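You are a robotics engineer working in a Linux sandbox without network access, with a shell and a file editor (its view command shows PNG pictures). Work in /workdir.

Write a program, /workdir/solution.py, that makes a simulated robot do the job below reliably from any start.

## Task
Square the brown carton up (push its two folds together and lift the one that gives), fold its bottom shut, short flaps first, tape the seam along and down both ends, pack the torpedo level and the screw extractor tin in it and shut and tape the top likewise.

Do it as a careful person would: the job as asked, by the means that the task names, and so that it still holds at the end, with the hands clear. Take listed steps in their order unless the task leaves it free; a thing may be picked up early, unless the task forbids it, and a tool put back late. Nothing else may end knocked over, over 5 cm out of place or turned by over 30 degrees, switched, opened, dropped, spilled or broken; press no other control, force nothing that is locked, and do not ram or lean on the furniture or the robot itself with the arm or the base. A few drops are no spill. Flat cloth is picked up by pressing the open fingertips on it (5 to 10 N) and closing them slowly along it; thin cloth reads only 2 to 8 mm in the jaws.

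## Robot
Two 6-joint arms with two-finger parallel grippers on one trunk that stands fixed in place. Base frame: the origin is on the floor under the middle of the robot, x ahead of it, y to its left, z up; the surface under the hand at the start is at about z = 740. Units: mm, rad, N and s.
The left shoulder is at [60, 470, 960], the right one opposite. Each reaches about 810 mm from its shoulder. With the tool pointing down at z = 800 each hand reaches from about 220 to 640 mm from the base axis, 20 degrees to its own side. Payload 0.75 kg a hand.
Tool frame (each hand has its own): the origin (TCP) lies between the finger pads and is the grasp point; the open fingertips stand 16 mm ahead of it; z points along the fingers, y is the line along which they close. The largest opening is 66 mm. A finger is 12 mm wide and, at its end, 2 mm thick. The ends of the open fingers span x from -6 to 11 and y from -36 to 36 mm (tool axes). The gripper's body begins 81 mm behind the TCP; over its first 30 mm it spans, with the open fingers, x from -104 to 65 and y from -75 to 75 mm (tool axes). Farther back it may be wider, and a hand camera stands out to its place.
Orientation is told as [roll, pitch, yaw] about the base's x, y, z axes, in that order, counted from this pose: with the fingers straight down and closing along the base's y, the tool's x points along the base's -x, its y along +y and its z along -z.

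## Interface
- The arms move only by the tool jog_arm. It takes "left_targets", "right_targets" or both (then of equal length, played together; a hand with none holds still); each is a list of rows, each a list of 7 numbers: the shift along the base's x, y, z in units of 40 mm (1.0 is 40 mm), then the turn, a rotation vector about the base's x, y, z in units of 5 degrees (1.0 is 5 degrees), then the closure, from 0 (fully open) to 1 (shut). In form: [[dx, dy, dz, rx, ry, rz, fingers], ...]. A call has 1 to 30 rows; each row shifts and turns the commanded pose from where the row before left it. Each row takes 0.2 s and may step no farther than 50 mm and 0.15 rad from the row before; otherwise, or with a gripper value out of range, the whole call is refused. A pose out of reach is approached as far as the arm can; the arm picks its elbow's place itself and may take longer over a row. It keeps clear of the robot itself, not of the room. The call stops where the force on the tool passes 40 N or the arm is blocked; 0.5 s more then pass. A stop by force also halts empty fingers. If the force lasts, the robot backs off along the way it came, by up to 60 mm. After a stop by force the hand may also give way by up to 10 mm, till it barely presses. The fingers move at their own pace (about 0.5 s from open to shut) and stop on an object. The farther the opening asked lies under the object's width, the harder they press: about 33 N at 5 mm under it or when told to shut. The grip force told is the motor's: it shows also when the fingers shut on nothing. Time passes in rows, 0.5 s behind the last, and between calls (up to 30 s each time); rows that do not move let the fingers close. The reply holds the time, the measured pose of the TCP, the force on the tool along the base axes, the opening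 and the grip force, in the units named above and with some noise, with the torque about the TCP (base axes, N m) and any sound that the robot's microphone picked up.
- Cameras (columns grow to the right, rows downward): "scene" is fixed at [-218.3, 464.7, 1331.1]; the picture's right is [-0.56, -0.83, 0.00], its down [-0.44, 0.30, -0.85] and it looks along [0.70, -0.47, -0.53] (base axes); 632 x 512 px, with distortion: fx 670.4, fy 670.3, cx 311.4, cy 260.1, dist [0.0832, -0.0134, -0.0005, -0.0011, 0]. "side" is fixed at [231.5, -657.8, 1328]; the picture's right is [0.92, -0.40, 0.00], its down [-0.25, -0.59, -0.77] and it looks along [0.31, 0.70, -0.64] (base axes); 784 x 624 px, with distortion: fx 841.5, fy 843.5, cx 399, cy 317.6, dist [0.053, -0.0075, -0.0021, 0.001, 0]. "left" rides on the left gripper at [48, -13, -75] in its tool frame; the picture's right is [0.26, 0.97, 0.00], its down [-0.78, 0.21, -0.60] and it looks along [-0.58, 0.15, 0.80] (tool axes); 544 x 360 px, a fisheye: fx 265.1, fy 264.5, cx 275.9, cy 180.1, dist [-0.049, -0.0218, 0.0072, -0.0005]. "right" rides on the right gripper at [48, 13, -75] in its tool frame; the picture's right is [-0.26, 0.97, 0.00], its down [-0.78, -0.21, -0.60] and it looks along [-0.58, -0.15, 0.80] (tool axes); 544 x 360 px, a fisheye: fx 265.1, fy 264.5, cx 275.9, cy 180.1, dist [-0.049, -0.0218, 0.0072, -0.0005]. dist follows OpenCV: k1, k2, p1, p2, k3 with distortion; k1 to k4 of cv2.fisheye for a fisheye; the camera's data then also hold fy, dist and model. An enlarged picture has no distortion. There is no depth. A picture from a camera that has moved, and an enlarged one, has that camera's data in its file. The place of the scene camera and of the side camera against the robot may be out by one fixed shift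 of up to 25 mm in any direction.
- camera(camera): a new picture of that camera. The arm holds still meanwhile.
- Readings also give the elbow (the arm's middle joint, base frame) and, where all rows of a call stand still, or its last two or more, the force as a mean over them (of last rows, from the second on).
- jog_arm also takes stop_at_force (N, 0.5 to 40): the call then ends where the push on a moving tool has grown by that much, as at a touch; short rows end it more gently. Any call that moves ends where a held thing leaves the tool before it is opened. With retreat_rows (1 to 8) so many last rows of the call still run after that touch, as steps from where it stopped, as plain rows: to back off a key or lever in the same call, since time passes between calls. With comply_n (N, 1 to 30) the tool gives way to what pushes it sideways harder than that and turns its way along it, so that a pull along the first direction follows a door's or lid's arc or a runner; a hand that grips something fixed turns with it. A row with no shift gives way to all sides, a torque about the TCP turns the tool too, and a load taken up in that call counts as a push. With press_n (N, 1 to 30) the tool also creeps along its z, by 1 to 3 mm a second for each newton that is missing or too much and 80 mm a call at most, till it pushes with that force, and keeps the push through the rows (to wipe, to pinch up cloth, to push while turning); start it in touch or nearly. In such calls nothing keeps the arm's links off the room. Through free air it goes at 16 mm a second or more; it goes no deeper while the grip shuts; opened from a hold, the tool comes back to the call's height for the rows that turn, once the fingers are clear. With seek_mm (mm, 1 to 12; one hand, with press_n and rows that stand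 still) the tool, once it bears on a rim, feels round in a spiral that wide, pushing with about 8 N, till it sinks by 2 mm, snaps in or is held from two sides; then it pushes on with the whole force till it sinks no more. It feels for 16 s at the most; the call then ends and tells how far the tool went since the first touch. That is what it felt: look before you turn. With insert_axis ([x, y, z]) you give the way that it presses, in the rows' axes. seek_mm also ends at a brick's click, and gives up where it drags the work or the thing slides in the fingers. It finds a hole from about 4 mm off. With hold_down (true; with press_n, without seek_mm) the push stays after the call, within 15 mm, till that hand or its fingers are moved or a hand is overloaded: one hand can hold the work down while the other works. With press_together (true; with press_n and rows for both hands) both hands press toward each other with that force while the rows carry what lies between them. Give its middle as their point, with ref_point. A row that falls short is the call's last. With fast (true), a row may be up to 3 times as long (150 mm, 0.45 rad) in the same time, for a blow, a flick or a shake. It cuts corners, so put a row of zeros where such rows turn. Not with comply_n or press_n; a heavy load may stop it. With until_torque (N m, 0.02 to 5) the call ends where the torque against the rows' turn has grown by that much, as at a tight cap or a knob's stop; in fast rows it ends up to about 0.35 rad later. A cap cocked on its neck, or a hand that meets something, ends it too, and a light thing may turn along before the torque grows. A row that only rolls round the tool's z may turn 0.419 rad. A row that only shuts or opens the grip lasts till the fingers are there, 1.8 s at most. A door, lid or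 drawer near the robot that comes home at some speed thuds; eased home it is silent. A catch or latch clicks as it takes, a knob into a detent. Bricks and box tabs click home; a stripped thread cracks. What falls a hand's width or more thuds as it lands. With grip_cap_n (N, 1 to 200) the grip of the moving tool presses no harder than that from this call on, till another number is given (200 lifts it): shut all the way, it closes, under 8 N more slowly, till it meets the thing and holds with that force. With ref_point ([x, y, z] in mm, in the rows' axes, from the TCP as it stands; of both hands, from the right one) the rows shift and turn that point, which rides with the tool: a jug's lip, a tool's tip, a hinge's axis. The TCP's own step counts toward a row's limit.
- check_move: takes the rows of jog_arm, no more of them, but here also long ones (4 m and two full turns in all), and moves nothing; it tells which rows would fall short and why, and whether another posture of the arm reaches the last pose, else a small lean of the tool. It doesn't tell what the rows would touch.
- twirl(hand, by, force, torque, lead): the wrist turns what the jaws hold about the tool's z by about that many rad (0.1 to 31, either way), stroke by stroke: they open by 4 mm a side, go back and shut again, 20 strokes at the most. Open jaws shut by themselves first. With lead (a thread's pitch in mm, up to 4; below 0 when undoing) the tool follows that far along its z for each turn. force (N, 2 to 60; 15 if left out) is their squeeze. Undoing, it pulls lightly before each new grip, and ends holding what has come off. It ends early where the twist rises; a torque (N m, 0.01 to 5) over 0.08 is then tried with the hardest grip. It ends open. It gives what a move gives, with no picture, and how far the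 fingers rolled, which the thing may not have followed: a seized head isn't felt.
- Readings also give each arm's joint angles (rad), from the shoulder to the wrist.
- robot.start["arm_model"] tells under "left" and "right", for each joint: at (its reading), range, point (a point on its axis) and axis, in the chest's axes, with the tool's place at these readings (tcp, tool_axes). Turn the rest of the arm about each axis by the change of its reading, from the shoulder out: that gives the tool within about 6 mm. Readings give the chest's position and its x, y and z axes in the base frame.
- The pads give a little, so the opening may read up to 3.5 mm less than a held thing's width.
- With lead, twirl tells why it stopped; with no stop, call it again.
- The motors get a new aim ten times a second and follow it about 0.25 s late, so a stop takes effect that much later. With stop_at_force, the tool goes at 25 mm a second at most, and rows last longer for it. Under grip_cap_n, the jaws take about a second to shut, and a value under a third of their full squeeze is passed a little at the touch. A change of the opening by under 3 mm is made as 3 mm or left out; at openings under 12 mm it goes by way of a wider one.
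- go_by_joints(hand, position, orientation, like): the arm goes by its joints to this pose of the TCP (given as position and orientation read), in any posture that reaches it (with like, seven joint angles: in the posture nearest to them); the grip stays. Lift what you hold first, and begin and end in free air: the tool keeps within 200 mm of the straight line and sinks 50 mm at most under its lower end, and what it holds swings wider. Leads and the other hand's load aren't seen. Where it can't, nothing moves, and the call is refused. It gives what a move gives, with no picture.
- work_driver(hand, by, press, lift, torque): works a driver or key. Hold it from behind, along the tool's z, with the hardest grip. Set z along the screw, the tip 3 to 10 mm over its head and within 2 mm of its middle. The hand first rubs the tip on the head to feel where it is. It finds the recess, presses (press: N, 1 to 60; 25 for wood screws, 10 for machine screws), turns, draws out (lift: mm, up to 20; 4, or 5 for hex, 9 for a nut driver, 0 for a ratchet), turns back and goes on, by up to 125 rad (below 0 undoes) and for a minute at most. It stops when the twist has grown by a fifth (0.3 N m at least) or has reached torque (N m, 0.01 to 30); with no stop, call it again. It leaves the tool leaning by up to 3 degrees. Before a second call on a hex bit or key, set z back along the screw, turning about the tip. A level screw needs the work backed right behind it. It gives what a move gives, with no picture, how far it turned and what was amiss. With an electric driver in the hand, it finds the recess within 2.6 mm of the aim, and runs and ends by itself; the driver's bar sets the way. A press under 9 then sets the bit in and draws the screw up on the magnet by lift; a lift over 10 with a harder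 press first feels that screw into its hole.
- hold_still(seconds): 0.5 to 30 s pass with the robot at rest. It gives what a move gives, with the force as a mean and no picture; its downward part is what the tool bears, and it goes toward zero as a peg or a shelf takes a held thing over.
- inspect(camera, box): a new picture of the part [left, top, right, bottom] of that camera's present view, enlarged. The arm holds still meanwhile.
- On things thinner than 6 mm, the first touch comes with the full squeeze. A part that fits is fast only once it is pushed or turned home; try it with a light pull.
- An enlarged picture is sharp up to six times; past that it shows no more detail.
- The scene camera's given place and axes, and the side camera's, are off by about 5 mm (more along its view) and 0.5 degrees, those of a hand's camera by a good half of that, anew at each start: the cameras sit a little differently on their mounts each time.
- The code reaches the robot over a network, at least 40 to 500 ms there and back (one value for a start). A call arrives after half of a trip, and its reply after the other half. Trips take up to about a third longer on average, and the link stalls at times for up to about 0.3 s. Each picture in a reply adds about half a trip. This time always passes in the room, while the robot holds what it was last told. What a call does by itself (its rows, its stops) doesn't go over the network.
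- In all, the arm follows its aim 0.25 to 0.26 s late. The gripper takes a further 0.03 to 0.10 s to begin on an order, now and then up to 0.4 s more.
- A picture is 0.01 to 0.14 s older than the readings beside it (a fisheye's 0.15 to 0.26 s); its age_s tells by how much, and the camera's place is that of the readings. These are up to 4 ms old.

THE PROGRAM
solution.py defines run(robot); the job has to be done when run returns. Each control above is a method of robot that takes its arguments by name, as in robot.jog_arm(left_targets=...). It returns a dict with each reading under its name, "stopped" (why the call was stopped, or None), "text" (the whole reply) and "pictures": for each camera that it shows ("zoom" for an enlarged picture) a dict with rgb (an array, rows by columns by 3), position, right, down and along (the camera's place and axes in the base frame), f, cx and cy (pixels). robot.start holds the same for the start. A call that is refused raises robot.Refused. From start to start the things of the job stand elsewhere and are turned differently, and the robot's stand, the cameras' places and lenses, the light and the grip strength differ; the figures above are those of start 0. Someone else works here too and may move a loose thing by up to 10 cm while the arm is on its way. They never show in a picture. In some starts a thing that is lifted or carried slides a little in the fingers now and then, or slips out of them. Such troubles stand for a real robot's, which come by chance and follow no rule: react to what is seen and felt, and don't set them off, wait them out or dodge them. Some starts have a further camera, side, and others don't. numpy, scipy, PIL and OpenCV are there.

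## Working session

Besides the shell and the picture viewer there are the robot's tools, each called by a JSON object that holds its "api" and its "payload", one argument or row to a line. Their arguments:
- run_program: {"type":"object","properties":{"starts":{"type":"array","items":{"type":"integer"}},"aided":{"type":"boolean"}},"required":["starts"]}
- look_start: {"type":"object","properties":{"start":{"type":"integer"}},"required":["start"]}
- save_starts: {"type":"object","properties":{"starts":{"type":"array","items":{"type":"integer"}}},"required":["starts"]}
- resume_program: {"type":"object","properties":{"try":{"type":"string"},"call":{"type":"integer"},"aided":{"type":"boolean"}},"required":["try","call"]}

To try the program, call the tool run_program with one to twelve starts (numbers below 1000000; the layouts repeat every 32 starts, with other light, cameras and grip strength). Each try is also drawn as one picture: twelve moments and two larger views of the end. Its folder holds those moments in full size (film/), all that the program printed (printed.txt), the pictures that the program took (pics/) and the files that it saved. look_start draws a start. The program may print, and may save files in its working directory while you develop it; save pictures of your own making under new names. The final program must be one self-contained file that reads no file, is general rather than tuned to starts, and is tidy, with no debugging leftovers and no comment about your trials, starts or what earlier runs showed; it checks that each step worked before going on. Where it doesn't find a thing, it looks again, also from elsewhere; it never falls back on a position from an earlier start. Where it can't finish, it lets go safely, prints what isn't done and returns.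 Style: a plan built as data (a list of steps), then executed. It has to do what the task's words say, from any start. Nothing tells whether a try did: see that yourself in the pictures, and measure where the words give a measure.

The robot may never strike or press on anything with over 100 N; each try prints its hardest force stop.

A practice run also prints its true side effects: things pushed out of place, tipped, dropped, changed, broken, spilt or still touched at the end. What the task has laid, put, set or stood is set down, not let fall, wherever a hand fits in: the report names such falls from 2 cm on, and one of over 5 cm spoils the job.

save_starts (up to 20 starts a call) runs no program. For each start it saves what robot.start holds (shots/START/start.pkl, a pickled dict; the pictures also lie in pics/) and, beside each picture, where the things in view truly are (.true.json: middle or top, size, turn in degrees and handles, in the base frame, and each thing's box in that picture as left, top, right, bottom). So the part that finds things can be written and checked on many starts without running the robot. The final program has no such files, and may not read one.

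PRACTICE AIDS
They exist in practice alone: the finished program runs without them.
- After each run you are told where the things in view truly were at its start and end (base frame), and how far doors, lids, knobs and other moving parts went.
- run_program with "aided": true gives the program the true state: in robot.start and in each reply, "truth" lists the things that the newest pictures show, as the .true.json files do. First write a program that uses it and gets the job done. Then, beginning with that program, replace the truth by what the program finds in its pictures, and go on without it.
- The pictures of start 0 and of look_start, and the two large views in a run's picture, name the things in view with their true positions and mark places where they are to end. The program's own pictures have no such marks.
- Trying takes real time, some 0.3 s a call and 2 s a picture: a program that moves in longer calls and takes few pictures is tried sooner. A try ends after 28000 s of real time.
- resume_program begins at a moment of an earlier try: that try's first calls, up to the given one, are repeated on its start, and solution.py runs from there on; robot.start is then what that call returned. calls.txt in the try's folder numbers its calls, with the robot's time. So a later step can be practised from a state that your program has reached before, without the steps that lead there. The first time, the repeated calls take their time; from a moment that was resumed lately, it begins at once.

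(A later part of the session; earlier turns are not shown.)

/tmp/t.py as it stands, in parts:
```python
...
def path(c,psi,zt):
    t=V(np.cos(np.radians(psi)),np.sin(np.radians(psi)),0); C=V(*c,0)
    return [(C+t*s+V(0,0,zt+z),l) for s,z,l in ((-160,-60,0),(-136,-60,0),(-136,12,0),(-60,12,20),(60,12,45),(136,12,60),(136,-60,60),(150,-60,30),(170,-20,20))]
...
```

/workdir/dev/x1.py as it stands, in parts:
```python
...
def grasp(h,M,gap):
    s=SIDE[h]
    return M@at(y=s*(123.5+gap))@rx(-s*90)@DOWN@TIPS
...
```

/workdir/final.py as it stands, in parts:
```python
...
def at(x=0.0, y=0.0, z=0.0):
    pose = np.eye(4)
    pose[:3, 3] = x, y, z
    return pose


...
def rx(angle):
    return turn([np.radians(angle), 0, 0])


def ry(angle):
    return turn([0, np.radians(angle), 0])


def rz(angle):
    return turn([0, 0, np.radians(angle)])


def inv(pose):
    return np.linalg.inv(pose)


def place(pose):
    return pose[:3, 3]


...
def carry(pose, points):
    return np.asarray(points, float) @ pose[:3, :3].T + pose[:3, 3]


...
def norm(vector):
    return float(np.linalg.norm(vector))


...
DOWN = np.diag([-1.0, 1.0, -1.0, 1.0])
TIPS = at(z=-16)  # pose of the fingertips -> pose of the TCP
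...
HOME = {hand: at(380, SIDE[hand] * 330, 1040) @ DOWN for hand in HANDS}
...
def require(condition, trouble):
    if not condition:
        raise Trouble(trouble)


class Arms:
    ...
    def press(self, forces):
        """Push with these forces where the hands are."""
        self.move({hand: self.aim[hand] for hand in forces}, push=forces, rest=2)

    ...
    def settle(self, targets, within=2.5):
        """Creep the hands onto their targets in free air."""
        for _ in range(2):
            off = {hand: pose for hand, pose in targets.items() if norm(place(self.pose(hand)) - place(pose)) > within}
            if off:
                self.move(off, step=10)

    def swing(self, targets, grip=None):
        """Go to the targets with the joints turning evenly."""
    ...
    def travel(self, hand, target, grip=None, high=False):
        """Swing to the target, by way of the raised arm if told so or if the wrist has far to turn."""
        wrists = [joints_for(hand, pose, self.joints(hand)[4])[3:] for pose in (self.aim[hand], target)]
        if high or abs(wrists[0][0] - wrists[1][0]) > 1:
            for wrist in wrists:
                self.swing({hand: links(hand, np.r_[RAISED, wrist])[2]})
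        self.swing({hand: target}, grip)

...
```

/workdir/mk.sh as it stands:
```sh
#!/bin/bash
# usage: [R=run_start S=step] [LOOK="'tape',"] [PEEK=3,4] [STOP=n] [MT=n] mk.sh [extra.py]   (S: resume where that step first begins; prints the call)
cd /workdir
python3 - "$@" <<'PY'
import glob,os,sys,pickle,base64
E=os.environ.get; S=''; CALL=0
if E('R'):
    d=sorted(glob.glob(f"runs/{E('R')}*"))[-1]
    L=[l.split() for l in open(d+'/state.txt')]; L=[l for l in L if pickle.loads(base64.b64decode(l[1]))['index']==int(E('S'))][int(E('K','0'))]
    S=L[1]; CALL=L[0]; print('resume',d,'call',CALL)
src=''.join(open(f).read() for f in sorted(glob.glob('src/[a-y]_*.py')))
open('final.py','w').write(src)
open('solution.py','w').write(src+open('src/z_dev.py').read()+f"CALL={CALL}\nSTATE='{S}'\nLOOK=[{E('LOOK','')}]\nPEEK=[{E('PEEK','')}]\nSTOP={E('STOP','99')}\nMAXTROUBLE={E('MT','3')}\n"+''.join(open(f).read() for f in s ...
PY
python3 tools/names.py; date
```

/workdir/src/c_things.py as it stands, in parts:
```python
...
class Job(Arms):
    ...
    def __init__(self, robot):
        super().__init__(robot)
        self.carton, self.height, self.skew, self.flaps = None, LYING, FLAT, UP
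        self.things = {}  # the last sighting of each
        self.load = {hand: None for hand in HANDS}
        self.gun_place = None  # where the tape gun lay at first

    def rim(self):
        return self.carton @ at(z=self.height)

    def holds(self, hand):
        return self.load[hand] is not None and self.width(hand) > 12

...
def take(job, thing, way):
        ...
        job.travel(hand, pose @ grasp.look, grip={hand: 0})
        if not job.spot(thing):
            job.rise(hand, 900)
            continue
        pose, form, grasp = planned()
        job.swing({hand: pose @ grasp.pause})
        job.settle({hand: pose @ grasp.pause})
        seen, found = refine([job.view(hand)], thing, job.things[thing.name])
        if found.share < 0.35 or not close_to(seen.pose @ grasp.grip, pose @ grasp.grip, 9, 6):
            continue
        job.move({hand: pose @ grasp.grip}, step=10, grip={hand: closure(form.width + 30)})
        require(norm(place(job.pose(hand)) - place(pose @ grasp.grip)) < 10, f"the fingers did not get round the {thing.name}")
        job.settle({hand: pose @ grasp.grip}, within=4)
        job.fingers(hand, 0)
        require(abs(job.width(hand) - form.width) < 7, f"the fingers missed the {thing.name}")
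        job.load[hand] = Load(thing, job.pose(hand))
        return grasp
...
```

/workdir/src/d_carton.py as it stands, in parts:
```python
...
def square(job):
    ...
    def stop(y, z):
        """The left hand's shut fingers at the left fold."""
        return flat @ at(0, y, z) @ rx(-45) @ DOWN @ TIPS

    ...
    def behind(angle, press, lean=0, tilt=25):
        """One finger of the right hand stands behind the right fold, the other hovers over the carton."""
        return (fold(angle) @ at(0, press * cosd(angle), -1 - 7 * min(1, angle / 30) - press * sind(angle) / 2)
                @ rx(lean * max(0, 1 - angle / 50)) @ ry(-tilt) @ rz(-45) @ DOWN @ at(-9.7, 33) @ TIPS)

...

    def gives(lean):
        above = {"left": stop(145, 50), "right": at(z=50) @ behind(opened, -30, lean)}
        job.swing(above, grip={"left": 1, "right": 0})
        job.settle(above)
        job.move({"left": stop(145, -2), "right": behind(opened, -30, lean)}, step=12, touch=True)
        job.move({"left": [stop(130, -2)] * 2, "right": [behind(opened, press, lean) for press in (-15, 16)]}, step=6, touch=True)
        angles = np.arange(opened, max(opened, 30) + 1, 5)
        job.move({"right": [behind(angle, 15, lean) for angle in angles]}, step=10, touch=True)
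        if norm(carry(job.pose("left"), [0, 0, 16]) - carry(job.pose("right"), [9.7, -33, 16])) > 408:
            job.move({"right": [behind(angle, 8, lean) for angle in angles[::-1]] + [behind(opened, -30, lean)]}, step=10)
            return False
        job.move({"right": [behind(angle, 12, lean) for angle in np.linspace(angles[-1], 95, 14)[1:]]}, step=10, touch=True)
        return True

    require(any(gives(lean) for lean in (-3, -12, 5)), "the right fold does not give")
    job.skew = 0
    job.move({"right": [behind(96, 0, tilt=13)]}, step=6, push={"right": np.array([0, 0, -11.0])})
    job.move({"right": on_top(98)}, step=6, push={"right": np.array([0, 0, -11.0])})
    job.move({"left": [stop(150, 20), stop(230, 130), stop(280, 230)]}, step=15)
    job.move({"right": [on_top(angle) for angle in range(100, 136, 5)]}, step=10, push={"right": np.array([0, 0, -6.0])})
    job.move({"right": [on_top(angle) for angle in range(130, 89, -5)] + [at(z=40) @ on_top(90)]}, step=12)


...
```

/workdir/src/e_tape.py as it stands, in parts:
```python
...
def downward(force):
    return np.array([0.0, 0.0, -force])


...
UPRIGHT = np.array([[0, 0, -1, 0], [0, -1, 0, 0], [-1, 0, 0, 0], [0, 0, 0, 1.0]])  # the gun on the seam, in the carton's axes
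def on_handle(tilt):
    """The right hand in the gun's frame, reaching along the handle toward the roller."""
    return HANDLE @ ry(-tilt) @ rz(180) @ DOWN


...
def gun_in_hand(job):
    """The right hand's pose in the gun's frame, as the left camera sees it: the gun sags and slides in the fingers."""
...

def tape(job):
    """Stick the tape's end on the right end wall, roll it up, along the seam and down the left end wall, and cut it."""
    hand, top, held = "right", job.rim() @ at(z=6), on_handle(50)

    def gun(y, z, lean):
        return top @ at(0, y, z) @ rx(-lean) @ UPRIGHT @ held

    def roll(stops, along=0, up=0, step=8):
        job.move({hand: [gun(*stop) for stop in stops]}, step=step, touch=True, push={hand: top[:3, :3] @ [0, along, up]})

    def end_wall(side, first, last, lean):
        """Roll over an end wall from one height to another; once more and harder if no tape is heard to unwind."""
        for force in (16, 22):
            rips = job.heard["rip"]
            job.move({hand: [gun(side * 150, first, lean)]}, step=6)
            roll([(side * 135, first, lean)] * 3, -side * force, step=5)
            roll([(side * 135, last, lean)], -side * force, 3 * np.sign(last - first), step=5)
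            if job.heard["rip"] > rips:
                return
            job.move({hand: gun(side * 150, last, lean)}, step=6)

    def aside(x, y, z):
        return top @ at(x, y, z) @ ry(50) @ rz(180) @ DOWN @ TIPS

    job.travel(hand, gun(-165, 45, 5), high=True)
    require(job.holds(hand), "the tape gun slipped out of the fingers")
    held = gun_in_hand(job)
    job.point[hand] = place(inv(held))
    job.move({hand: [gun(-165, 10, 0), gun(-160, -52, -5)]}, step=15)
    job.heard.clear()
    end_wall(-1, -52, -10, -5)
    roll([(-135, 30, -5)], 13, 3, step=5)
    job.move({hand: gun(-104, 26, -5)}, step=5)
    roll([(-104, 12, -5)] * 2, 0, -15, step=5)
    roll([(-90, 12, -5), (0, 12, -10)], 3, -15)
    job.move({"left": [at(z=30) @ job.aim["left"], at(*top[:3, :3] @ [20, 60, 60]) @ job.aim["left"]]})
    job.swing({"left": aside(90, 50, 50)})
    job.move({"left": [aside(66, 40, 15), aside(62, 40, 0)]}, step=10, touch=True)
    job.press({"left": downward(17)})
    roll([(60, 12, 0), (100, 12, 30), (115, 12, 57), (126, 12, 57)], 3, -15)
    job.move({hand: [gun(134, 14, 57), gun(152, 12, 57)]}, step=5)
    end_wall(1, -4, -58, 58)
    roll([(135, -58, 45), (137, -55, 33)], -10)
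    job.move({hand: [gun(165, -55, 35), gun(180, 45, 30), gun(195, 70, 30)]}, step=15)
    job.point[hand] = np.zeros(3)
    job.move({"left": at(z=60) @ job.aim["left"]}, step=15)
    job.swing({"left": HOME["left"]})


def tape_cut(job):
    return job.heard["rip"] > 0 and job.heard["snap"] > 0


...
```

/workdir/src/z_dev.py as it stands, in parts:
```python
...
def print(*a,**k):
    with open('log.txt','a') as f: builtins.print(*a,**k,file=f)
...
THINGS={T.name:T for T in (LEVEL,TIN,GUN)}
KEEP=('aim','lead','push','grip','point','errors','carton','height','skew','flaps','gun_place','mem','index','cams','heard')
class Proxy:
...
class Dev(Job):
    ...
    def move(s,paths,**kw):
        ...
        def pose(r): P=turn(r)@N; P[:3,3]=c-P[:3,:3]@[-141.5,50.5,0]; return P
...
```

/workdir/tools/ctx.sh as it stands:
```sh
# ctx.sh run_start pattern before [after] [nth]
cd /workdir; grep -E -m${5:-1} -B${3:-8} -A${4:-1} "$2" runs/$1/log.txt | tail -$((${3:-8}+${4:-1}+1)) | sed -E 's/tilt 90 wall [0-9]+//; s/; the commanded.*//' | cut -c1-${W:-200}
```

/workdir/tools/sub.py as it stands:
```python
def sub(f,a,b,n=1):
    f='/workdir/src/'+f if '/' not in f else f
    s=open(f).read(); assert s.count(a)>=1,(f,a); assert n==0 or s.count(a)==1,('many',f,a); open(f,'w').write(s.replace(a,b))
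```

{"api": "run_program", "payload": {
  "starts": [5,3,10,19],
  "aided": true
}}

```text
start 5: the program ran to its end; ended at 316 s after 197 calls; force stops 0; side effects: none; picture: runs/076_start5/film.png
truly, at the start (base frame, mm): brown carton middle [365.0, -68.0, 742.0], turned -104.0 degrees; torpedo level middle [439.0, 254.0, 759.0], turned 108.0 degrees; brown carton inside top [322.0, -57.0, 828.0], turned -104.0 degrees; screw extractor tin middle [275.0, 212.0, 755.0], turned 144.0 degrees; brown carton back wall middle [324.0, -233.0, 752.0], turned to 178.0 degrees (shut 90.0, open 0.0); brown carton back bottom flap middle [233.0, -210.0, 752.0], turned to 0.0 degrees (shut 90.0, open 0.0); brown carton left wall middle [374.0, -34.0, 749.0], turned to 2.0 degrees (shut 90.0, open 0.0); brown carton front bottom flap middle [274.0, -45.0, 742.0], turned to 0.0 degrees (shut 90.0, open 0.0); brown carton left bottom flap middle [287.0, -12.0, 749.0], turned to 0.0 degrees (shut 90.0, open 0.0); brown carton back top flap middle [415.0, -256.0, 752.0], turned to 0.0 degrees (shut 90.0, open 0.0); brown carton front top flap middle [457.0, -91.0, 742.0], turned to 0.0 degrees (shut 90.0, open 0.0); brown carton left top flap middle [461.0, -56.0, 749.0], turned to 0.0 degrees (shut 90.0, open 0.0); leaflet middle [682.0, -158.0, 873.0], turned -98.0 degrees
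truly, at the end (base frame, mm): brown carton middle [442.0, -69.0, 742.0], turned -93.0 degrees; torpedo level middle [547.0, 399.0, 759.0], turned 179.0 degrees; brown carton inside top [397.0, -67.0, 828.0], turned -93.0 degrees; screw extractor tin middle [546.0, 328.0, 755.0], turned 179.0 degrees; brown carton left bottom flap middle [354.0, -29.0, 749.0], turned to 0.0 degrees (shut 90.0, open 0.0); brown carton left wall middle [444.0, -34.0, 749.0], turned to 2.0 degrees (shut 90.0, open 0.0); brown carton back wall middle [432.0, -239.0, 752.0], turned to 178.0 degrees (shut 90.0, open 0.0); brown carton back bottom flap middle [338.0, -233.0, 751.0], turned to 0.4 degrees (shut 90.0, open 0.0); brown carton front bottom flap middle [348.0, -64.0, 742.0], turned to 0.1 degrees (shut 90.0, open 0.0); brown carton left top flap middle [534.0, -39.0, 749.0], turned to 0.0 degrees (shut 90.0, open 0.0); brown carton back top flap middle [526.0, -244.0, 752.0], turned to -0.9 degrees (shut 90.0, open 0.0); brown carton front top flap middle [535.0, -75.0, 742.0], turned to 0.0 degrees (shut 90.0, open 0.0); red tape gun middle [505.0, -574.0, 769.0], turned 13.0 degrees; leaflet middle [685.0, -157.0, 873.0], turned -97.0 degrees
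truly, parts that move: brown carton back wall turns from 90 (shut) to 0 (open) degrees: 178 at the start, 170.3 to 178 on the way, 178 at the end; brown carton back bottom flap turns from 90 (shut) to 0 (open) degrees: 0 at the start, 0 to 0.4 on the way, 0.4 at the end; brown carton left wall turns from 90 (shut) to 0 (open) degrees: 2 at the start, 2 to 9.7 on the way, 2 at the end; brown carton front bottom flap turns from 90 (shut) to 0 (open) degrees: 0 at the start, 0 to 0.1 on the way, 0.1 at the end; brown carton left bottom flap turns from 90 (shut) to 0 (open) degrees: 0 at the start, 0 to 0 on the way, 0 at the end; brown carton back top flap turns from 90 (shut) to 0 (open) degrees: 0 at the start, -0.9 to 0 on the way, -0.9 at the end; brown carton front top flap turns from 90 (shut) to 0 (open) degrees: 0 at the start, 0 to 0 on the way, 0 at the end; brown carton left top flap turns from 90 (shut) to 0 (open) degrees: 0 at the start, 0 to 0 on the way, 0 at the end

start 3: the program ran to its end; ended at 307 s after 194 calls; force stops 1, the hardest at 40 N; side effects: pa carton left is still touched; picture: runs/076_start3/film.png
truly, at the start (base frame, mm): brown carton middle [418.0, -4.0, 742.0], turned -92.0 degrees; torpedo level middle [353.0, 262.0, 759.0], turned 47.0 degrees; brown carton inside top [374.0, -2.0, 828.0], turned -92.0 degrees; screw extractor tin middle [515.0, 284.0, 755.0], turned -47.0 degrees; brown carton back bottom flap middle [318.0, -170.0, 752.0], turned to 0.0 degrees (shut 90.0, open 0.0); brown carton front bottom flap middle [324.0, 0.0, 742.0], turned to 0.0 degrees (shut 90.0, open 0.0); brown carton back wall middle [412.0, -173.0, 752.0], turned to 178.0 degrees (shut 90.0, open 0.0);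 brown carton left bottom flap middle [330.0, 35.0, 749.0], turned to 0.0 degrees (shut 90.0, open 0.0); brown carton left wall middle [419.0, 31.0, 749.0], turned to 2.0 degrees (shut 90.0, open 0.0); brown carton back top flap middle [505.0, -177.0, 752.0], turned to 0.0 degrees (shut 90.0, open 0.0); brown carton front top flap middle [512.0, -7.0, 742.0], turned to 0.0 degrees (shut 90.0, open 0.0); brown carton left top flap middle [509.0, 28.0, 749.0], turned to 0.0 degrees (shut 90.0, open 0.0); leaflet middle [726.0, -15.0, 873.0], turned -84.0 degrees
truly, at the end (base frame, mm): brown carton middle [427.0, -51.0, 742.0], turned -87.0 degrees; torpedo level middle [343.0, 334.0, 759.0], turned 0.0 degrees; brown carton inside top [382.0, -54.0, 828.0], turned -87.0 degrees; screw extractor tin middle [544.0, 334.0, 755.0], turned 0.0 degrees; brown carton left wall middle [425.0, -16.0, 749.0], turned to 2.0 degrees (shut 90.0, open 0.0); brown carton left bottom flap middle [335.0, -21.0, 749.0], turned to 0.0 degrees (shut 90.0, open 0.0); brown carton front bottom flap middle [333.0, -56.0, 742.0], turned to 0.0 degrees (shut 90.0, open 0.0); brown carton left top flap middle [515.0, -12.0, 749.0], turned to 0.0 degrees (shut 90.0, open 0.0); brown carton back bottom flap middle [342.0, -226.0, 751.0], turned to 0.4 degrees (shut 90.0, open 0.0); brown carton back wall middle [436.0, -221.0, 752.0], turned to 178.0 degrees (shut 90.0, open 0.0); brown carton front top flap middle [521.0, -47.0, 742.0], turned to 0.0 degrees (shut 90.0, open 0.0); brown carton back top flap middle [529.0, -216.0, 751.0], turned to 0.4 degrees (shut 90.0, open 0.0); red tape gun middle [512.0, -567.0, 769.0], turned 13.0 degrees; leaflet middle [726.0, -15.0, 873.0], turned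 -84.0 degrees
truly, parts that move: brown carton back bottom flap turns from 90 (shut) to 0 (open) degrees: 0 at the start, 0 to 0.4 on the way, 0.4 at the end; brown carton front bottom flap turns from 90 (shut) to 0 (open) degrees: 0 at the start, 0 to 0.1 on the way, 0 at the end; brown carton back wall turns from 90 (shut) to 0 (open) degrees: 178 at the start, 170.8 to 178 on the way, 178 at the end; brown carton left bottom flap turns from 90 (shut) to 0 (open) degrees: 0 at the start, 0 to 0 on the way, 0 at the end; brown carton left wall turns from 90 (shut) to 0 (open) degrees: 2 at the start, 2 to 9.2 on the way, 2 at the end; brown carton back top flap turns from 90 (shut) to 0 (open) degrees: 0 at the start, 0 to 0.5 on the way, 0.4 at the end; brown carton front top flap turns from 90 (shut) to 0 (open) degrees: 0 at the start, 0 to 0.1 on the way, 0 at the end; brown carton left top flap turns from 90 (shut) to 0 (open) degrees: 0 at the start, 0 to 0 on the way, 0 at the end

start 10: the program ran to its end; ended at 315 s after 211 calls; force stops 0; side effects: none; picture: runs/076_start10/film.png
truly, at the start (base frame, mm): brown carton middle [370.0, -215.0, 742.0], turned -90.0 degrees; torpedo level middle [317.0, 5.0, 759.0], turned -19.0 degrees; brown carton inside top [325.0, -215.0, 828.0], turned -90.0 degrees; screw extractor tin middle [534.0, -29.0, 755.0], turned 50.0 degrees; brown carton back top flap middle [464.0, -385.0, 752.0], turned to 0.0 degrees (shut 90.0, open 0.0); brown carton back wall middle [370.0, -385.0, 752.0], turned to 178.0 degrees (shut 90.0, open 0.0); brown carton left wall middle [370.0, -180.0, 749.0], turned to 2.0 degrees (shut 90.0, open 0.0); brown carton right top flap middle [460.0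, -420.0, 745.0], turned to -0.0 degrees (shut 90.0, open 0.0); brown carton right wall middle [370.0, -420.0, 745.0], turned to 2.0 degrees (shut 90.0, open 0.0); brown carton left bottom flap middle [280.0, -180.0, 749.0], turned to 0.0 degrees (shut 90.0, open 0.0); brown carton left top flap middle [460.0, -180.0, 749.0], turned to 0.0 degrees (shut 90.0, open 0.0); brown carton back bottom flap middle [276.0, -385.0, 752.0], turned to 0.0 degrees (shut 90.0, open 0.0); brown carton right bottom flap middle [280.0, -420.0, 745.0], turned to -0.0 degrees (shut 90.0, open 0.0); brown carton front bottom flap middle [276.0, -215.0, 742.0], turned to 0.0 degrees (shut 90.0, open 0.0); brown carton front top flap middle [464.0, -215.0, 742.0], turned to 0.0 degrees (shut 90.0, open 0.0); red tape gun middle [413.0, -663.0, 769.0], turned 5.0 degrees
truly, at the end (base frame, mm): brown carton middle [421.0, -77.0, 742.0], turned -91.0 degrees; torpedo level middle [539.0, 402.0, 759.0], turned 0.0 degrees; brown carton inside top [376.0, -76.0, 828.0], turned -91.0 degrees; screw extractor tin middle [534.0, 332.0, 755.0], turned 0.0 degrees; brown carton right wall middle [416.0, -282.0, 745.0], turned to 2.0 degrees (shut 90.0, open 0.0); brown carton right bottom flap middle [326.0, -280.0, 745.0], turned to 0.0 degrees (shut 90.0, open 0.0); brown carton back wall middle [417.0, -247.0, 752.0], turned to 178.0 degrees (shut 90.0, open 0.0); brown carton left wall middle [422.0, -42.0, 749.0], turned to 2.0 degrees (shut 90.0, open 0.0); brown carton back bottom flap middle [323.0, -244.0, 752.0], turned to 0.0 degrees (shut 90.0, open 0.0); brown carton left bottom flap middle [332.0, -39.0, 749.0], turned to 0.0 degrees (shut 90.0, open 0.0); brown carton right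 top flap middle [506.0, -284.0, 745.0], turned to 0.1 degrees (shut 90.0, open 0.0); brown carton back top flap middle [511.0, -249.0, 752.0], turned to 0.0 degrees (shut 90.0, open 0.0); brown carton left top flap middle [512.0, -44.0, 749.0], turned to 0.0 degrees (shut 90.0, open 0.0); brown carton front bottom flap middle [327.0, -74.0, 742.0], turned to 0.1 degrees (shut 90.0, open 0.0); brown carton front top flap middle [515.0, -79.0, 742.0], turned to 0.2 degrees (shut 90.0, open 0.0); red tape gun middle [503.0, -573.0, 769.0], turned 11.0 degrees
truly, parts that move: brown carton back top flap turns from 90 (shut) to 0 (open) degrees: 0 at the start, 0 to 0 on the way, 0 at the end; brown carton back wall turns from 90 (shut) to 0 (open) degrees: 178 at the start, 170 to 178 on the way, 178 at the end; brown carton left wall turns from 90 (shut) to 0 (open) degrees: 2 at the start, 2 to 10 on the way, 2 at the end; brown carton right top flap turns from 90 (shut) to 0 (open) degrees: -0 at the start, -0 to 0.1 on the way, 0.1 at the end; brown carton right wall turns from 90 (shut) to 0 (open) degrees: 2 at the start, 2 to 10 on the way, 2 at the end; brown carton left bottom flap turns from 90 (shut) to 0 (open) degrees: 0 at the start, 0 to 0 on the way, 0 at the end; brown carton left top flap turns from 90 (shut) to 0 (open) degrees: 0 at the start, 0 to 0 on the way, 0 at the end; brown carton back bottom flap turns from 90 (shut) to 0 (open) degrees: 0 at the start, 0 to 0 on the way, 0 at the end

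start 19: the program ran to its end; ended at 304 s after 198 calls; force stops 0; side effects: none; picture: runs/076_start19/film.png
truly, at the start (base frame, mm): brown carton middle [356.0, -142.0, 742.0], turned -91.0 degrees; torpedo level middle [343.0, 150.0, 759.0], turned -143.0 degrees; brown carton inside top [311.0, -141.0, 828.0], turned -91.0 degrees; screw extractor tin middle [520.0, 143.0, 755.0], turned -100.0 degrees; brown carton left wall middle [357.0, -106.0, 749.0], turned to 2.0 degrees (shut 90.0, open 0.0); brown carton left bottom flap middle [267.0, -105.0, 749.0], turned to 0.0 degrees (shut 90.0, open 0.0); brown carton front bottom flap middle [262.0, -140.0, 742.0], turned to 0.0 degrees (shut 90.0, open 0.0); brown carton left top flap middle [447.0, -108.0, 749.0], turned to 0.0 degrees (shut 90.0, open 0.0); brown carton front top flap middle [450.0, -143.0, 742.0], turned to 0.0 degrees (shut 90.0, open 0.0); brown carton back wall middle [353.0, -311.0, 752.0], turned to 178.0 degrees (shut 90.0, open 0.0); brown carton back bottom flap middle [259.0, -310.0, 752.0], turned to 0.0 degrees (shut 90.0, open 0.0); brown carton back top flap middle [447.0, -313.0, 752.0], turned to 0.0 degrees (shut 90.0, open 0.0); brown carton right wall middle [352.0, -347.0, 745.0], turned to 2.0 degrees (shut 90.0, open 0.0); brown carton right bottom flap middle [263.0, -345.0, 745.0], turned to -0.0 degrees (shut 90.0, open 0.0); brown carton right top flap middle [442.0, -348.0, 745.0], turned to -0.0 degrees (shut 90.0, open 0.0)
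truly, at the end (base frame, mm): brown carton middle [454.0, -80.0, 742.0], turned -92.0 degrees; torpedo level middle [539.0, 400.0, 759.0], turned 179.0 degrees; brown carton inside top [410.0, -78.0, 828.0], turned -92.0 degrees; screw extractor tin middle [535.0, 330.0, 755.0], turned -179.0 degrees; brown carton right bottom flap middle [358.0, -282.0, 745.0], turned to -0.1 degrees (shut 90.0, open 0.0); brown carton right wall middle [448.0, -285.0, 745.0], turned to 2.0 degrees (shut 90.0, open 0.0); brown carton left bottom flap middle [366.0, -42.0, 749.0], turned to 0.0 degrees (shut 90.0, open 0.0); brown carton left wall middle [455.0, -45.0, 749.0], turned to 2.0 degrees (shut 90.0, open 0.0); brown carton back bottom flap middle [355.0, -247.0, 751.0], turned to 0.1 degrees (shut 90.0, open 0.0); brown carton back wall middle [449.0, -250.0, 752.0], turned to 178.0 degrees (shut 90.0, open 0.0); brown carton front bottom flap middle [361.0, -77.0, 742.0], turned to 0.1 degrees (shut 90.0, open 0.0); brown carton right top flap middle [538.0, -287.0, 745.0], turned to 0.0 degrees (shut 90.0, open 0.0); brown carton left top flap middle [545.0, -47.0, 749.0], turned to 0.0 degrees (shut 90.0, open 0.0); brown carton back top flap middle [543.0, -253.0, 752.0], turned to 0.0 degrees (shut 90.0, open 0.0); brown carton front top flap middle [548.0, -83.0, 742.0], turned to 0.1 degrees (shut 90.0, open 0.0); red tape gun middle [511.0, -569.0, 769.0], turned 12.0 degrees
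truly, parts that move: brown carton left wall turns from 90 (shut) to 0 (open) degrees: 2 at the start, 2 to 10.2 on the way, 2 at the end; brown carton left bottom flap turns from 90 (shut) to 0 (open) degrees: 0 at the start, 0 to 0 on the way, 0 at the end; brown carton front bottom flap turns from 90 (shut) to 0 (open) degrees: 0 at the start, 0 to 0.1 on the way, 0.1 at the end; brown carton left top flap turns from 90 (shut) to 0 (open) degrees: 0 at the start, 0 to 0 on the way, 0 at the end; brown carton front top flap turns from 90 (shut) to 0 (open) degrees: 0 at the start, 0 to 0.1 on the way, 0.1 at the end; brown carton back wall turns from 90 (shut) to 0 (open) degrees: 178 at the start, 169.8 to 178 on the way, 178 at the end; brown carton back bottom flap turns from 90 (shut) to 0 (open) degrees: 0 at the start, -0.3 to 0.3 on the way, 0.1 at the end; brown carton back top flap turns from 90 (shut) to 0 (open) degrees: 0 at the start, 0 to 0 on the way, 0 at the end
```

```bash
cd /workdir; K=$(ls runs | sort -V | tail -1 | cut -d_ -f1); for s in 5 3 10 19; do grep '^V' runs/${K}_start$s/log.txt > /tmp/v$s; done; paste /tmp/v5 <(sed 's/.*) //' /tmp/v3) <(sed 's/.*) //' /tmp/v10) <(sed 's/.*) //' /tmp/v19)
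```

```text
V (-3, 15, -2, 0, 10) 2/t3/d410/F-14	2/t3/d410/F-13	10/t0/d410/F-15	9/t0/d413/F-16
V (-3, 15, -2, 0, 4) 2/t3/d409/F-12	9/t0/d409/F-12	2/t3/d411/F-12	9/t0/d412/F-13
V (-3, 20, -2, 0, 10) 2/t3/d409/F-15	9/t0/d409/F-16	9/t0/d411/F-15	9/t0/d412/F-19
V (-3, 15, 1, 0, 10) 2/t3/d409/F-9	2/t3/d409/F-14	9/t0/d409/F-11	9/t0/d411/F-14
V (-3, 20, 1, 0, 10) 8/t0/d408/F-17	9/t0/d409/F-13	9/t0/d410/F-15	9/t0/d412/F-17
V (-3, 20, 1, 0, 4) 9/t0/d408/F-13	8/t0/d409/F-15	9/t0/d410/F-14	9/t0/d412/F-16
V (1, 15, 1, 0, 10) 9/t0/d408/F-14	2/t3/d409/F-14	9/t0/d409/F-12	9/t0/d411/F-15
V (1, 20, 1, 0, 10) 9/t0/d408/F-17	8/t0/d409/F-16	9/t0/d410/F-16	9/t0/d411/F-16
V (1, 20, 1, 0, 4) 9/t0/d405/F-13	2/t3/d408/F-15	9/t0/d409/F-15	9/t0/d411/F-18
V (5, 15, 1, 0, 10) 2/t3/d407/F-11	2/t0/d392/F-2	2/t3/d411/F-13	2/t3/d412/F-14
V (5, 20, 1, 0, 10) 2/t3/d407/F-13	2/t3/d392/F-7	9/t0/d409/F-14	2/t3/d409/F-16
V (-7, 20, 1, 0, 10) 9/t0/d406/F-1	2/t3/d392/F4	 STOP	9/t0/d410/F-5
V (-7, 20, 1, 0, 4) 9/t0/d406/F-5	2/t3/d394/F0	8/t0/d410/F-5	9/t0/d409/F-6
V (5, 15, 1, 4, 10) 2/t3/d406/F-11	 STOP	2/t3/d410/F-13	2/t3/d410/F-14
V (5, 20, 1, 4, 10) 10/t0/d405/F-12	2/t3/d392/F-6	10/t0/d409/F-16	10/t0/d408/F-13
V (10, 15, 1, 4, 10) 2/t0/d406/F-18	2/t0/d394/F1	10/t0/d409/F-18	2/t3/d410/F-12
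V (10, 15, 1, 6, 10) 2/t3/d404/F-12	2/t0/d397/F-3	2/t0/d409/F-1	2/t3/d410/F-13
V (-3, 15, -2, 0, 10) 2/t0/d417/F0	2/t3/d397/F-6	2/t0/d425/F-2	2/t3/d407/F-11
```

```bash
cd /workdir; W=190 tools/ctx.sh 072_start14 "TROUBLE" 9 14 1
```

```text
  find e gun (666 -587) 11 w22 ['0.73/65', '0.49/34'] err (-2 4) 0.2 tilt 0
m fetch_gun:3/take:16 #370 | r(477 -591 800) e(0 2 2) F(2 -2 4) w65
m fetch_gun:3/take:17 #371 | r(477 -595 798) e(0 -2 0) F(-9 5 5) w65
  again e gun (2 -1 0) 0.67/47 err (0 3) 0.2 tilt 0
m fetch_gun:3/take:21 #373 | r(478 -591 770) e(0 2 2) F(-6 4 7) w52
m fetch_gun:3/take:24 #374 | r(479 -592 769) e(1 0 -1) F(-5 4 6) w22
m fetch_gun:4 #375 | r(476 -591 834) e(-2 1 -10) F(-1 2 -12) w22
STEP 11 tape the bottom t=786/889
m tape:24 #376 | r(562 -566 949) e(-17 -166 -380)(8 45 -17) F(-2 2 -1) w0 TEXT stopped in row 5 (right hand): the held thing left the tool
TROUBLE stopped in row 5 (right hand): the held thing left the tool
   true (385 -100) 66 z876  bottom 90 90 90 90 top 0 0 0 2 #377
Trouble in the step 'tape the bottom': stopped in row 5 (right hand): the held thing left the tool
m let_go:10 #378 | l(304 -71 1036) e(2 -14 48)(-5 -3 -1) F(1 1 -6) w66 | r(541 -571 980) e(1 -1 -3) F(14 -3 -3) w66
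m let_go:14 #379 | r(542 -571 1019) e(1 -1 -1) F(1 1 -8) w66
m let_go:19 #380 | l(382 330 1060) e(2 0 20) F(11 -6 3) w66
m let_go:19 #381 | r(381 -328 1046) e(1 2 6) F(5 1 -4) w66
STEP 8 turn the carton to tape its bottom t=802/901
m swivel:2/stands_at:1 #382 | l(270 -47 1025) e(-2 -1 -6) F(-4 20 -7) w66 | r(461 -174 1008) e(-12 -8 -10) F(-23 -14 -8) w66 WARN {'right beyond': 15}
  see swivel:2/stands_at:1 (388 -100 64 -2 87 89 87 83) share 0.75 [0.8 0.7] n 137
   true (385 -101) 65 z876  bottom 90 90 90 90 top 0 0 0 2 #384
m stands_at:1 #385 | l(278 -44 1024) e(2 1 -7) F(5 -23 5) w66 | r(464 -177 1009) e(-11 -8 -9) F(-8 -4 -8) w66 WARN {'right beyond': 15}
  see stands_at:1 (388 -100 64 -2 85 82 87 83) share 0.73 [0.78 0.67] n 137
   true (385 -101) 65 z876  bottom 90 90 90 90 top 0 0 0 2 #387
STEP 9 fold the bottom's long flaps t=807/909
```

```bash
cd /workdir; cat > /tmp/e.py <<'EOF'
import sys
sys.path.insert(0,'tools')
from sub import sub
s=open('src/e_tape.py').read()
a=s.index('def tape(job):'); b=s.index('def tape_cut')
s=s[:a]+'''def tape(job):
    """Stick the tape's end on the right end wall, roll it up, along the seam and down the left end wall, and cut it."""
    hand, top, held = "right", job.rim() @ at(z=6), on_handle(50)
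    track = (3, 11, -5)[job.tapings[job.height] % 3]  # a further strip runs a little to one side
    job.tapings[job.height] += 1

    def gun(y, z, lean, x=0):
        """The hand's pose for a place of the roller; the farther over the gun leans, the more it sags off the seam."""
        return top @ at(track + y / 25 + x, y, z) @ rx(-lean) @ UPRIGHT @ held

    def roll(stops, along=0, up=0, step=8):
        job.move({hand: [gun(*stop) for stop in stops]}, step=step, touch=True, push={hand: top[:3, :3] @ [0, along, up]})

    def aside(x, y, z):
        return top @ at(x, y, z) @ ry(50) @ rz(180) @ DOWN @ TIPS

    job.travel(hand, gun(-165, 45, 5), high=True)
    require(job.holds(hand), "the tape gun slipped out of the fingers")
    held = gun_in_hand(job)
    job.point[hand] = place(inv(held))
    job.move({hand: [gun(-165, 10, 0), gun(-160, -52, -5)]}, step=15)
    job.move({hand: gun(-150, -52, -5)}, step=6)
    job.heard.clear()
    roll([(-135, -52, -5)] * 3, 16, step=5)
    roll([(-135, -10, -5)], 16, 3, step=5)
    roll([(-135, 30, -5)], 13, 3, step=5)
    job.move({hand: gun(-104, 26, -5)}, step=5)
    roll([(-104, 12, -5)] * 2, 0, -15, step=5)
    roll([(-90, 12, -5), (0, 12, -10)], 3, -15)
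    job.move({"left": [at(z=30) @ job.aim["left"], at(*top[:3, :3] @ [20, 60, 60]) @ job.aim["left"]]})
    job.swing({"left": aside(90, 50, 50)})
    job.move({"left": [aside(66, 40, 15), aside(62, 40, 0)]}, step=10, touch=True)
    job.press({"left": downward(17)})
    roll([(60, 12, 0), (100, 12, 30), (115, 12, 57), (126, 12, 57)], 3, -15)
    job.move({hand: [gun(134, 14, 57), gun(152, 12, 57)]}, step=5)
    for x in (-5, 5):
        job.move({hand: [job.aim[hand] @ at(), gun(150, 2, 58, x)]}, step=6)
        roll([(125, 2, 58, x)] * 3, -11, step=5)
        roll([(125, -44, 58, x)], -11, -3, step=5)
        if x < 0:
            job.move({hand: gun(152, -44, 58)}, step=6)
    roll([(128, -48, 45), (134, -48, 33)], -6)
    job.move({hand: [gun(165, -50, 35), gun(180, 45, 30), gun(195, 70, 30)]}, step=15)
    job.point[hand] = np.zeros(3)
    job.move({"left": at(z=60) @ job.aim["left"]}, step=15)
    job.swing({"left": HOME["left"]})


'''+s[b:]
s=s.replace('''    job.move({hand: [gun(134, 14, 57), gun(152, 12, 57)]}, step=5)
    for x in (-5, 5):
        job.move({hand: [job.aim[hand] @ at(), gun(150, 2, 58, x)]}, step=6)
        roll([(125, 2, 58, x)] * 3, -11, step=5)
        roll([(125, -44, 58, x)], -11, -3, step=5)
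        if x < 0:
            job.move({hand: gun(152, -44, 58)}, step=6)
''','''    for x, off in ((-5, [gun(134, 14, 57), gun(152, 12, 57)]), (5, [gun(152, -44, 58)])):
        job.move({hand: [*off, gun(150, 2, 58, x)]}, step=6)
        roll([(125, 2, 58, x)] * 3, -11, step=5)
        roll([(125, -44, 58, x)], -11, -3, step=5)
''')
open('src/e_tape.py','w').write(s)
sub('c_things.py','''        self.gun_place = None  # where the tape gun lay at first
''','''        self.gun_place = None  # where the tape gun lay at first
        self.tapings = Counter()  # by the carton's height
''')
sub('c_things.py','pose @ grasp.grip, 9, 6)','pose @ grasp.grip, 14, 6)')
sub('z_dev.py',"'cams','heard')","'cams','heard','tapings')")
s=open('src/d_carton.py').read()
a=s.index('    def gives(lean):'); b=s.index('    job.skew = 0\n')
s=s[:a]+'''    def apart():
        return norm(carry(job.pose("left"), [0, 0, 16]) - carry(job.pose("right"), [9.7, -33, 16]))

    def gives(lean, press):
        """Whether the folds come nearer as the right one is lifted; if not, the carton only tilts and is laid down again."""
        above = {"left": stop(145, 50), "right": at(z=50) @ behind(opened, -30, lean)}
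        job.swing(above, grip={"left": 1, "right": 0})
        job.settle(above)
        job.move({"left": stop(145, -2), "right": behind(opened, -30, lean)}, step=12, touch=True)
        floor = carry(inv(flat) @ job.pose("left"), [0, 0, 16])[2] - 4
        job.move({"left": [stop(130, floor)] * 2, "right": [behind(opened, depth, lean) for depth in (-15, press - 3)]}, step=6, touch=True)
        before, lifts = apart(), [(opened + 1, press), (opened + 5, press), (opened + 10, press), (opened + 20, 16), (opened + 30, 15)]
        if opened < 30:
            job.move({"right": [behind(angle, depth, lean) for angle, depth in lifts]}, step=10, touch=True)
            print("  APART %.1f %.1f" % (before, apart() - before))
            if apart() > before - 7:
                job.move({"right": [behind(angle, 8, lean) for angle, _ in lifts[::-1]] + [behind(opened, -30, lean)]}, step=10)
                return False
        job.move({"right": [behind(angle, 12, lean) for angle in np.linspace(opened + 30 * (opened < 30), 95, 14)[1:]]}, step=10, touch=True)
        return True

    require(gives(-2, 21) or gives(0, 24) or gives(-5, 24), "the right fold does not give")
'''+s[b:]
open('src/d_carton.py','w').write(s)
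EOF
python3 /tmp/e.py; PEEK=5,7,9,11,14,16,17,19,21,24 LOOK="'tape:'," MT=4 ./mk.sh; python3 tools/fake.py smoke 2>&1 | tail -3
```

```text
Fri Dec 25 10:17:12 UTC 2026
CHECK FAILED
STEP 23 put the tape gun back in its place t=644/15
STEP 24 bring the hands clear t=661/15
```

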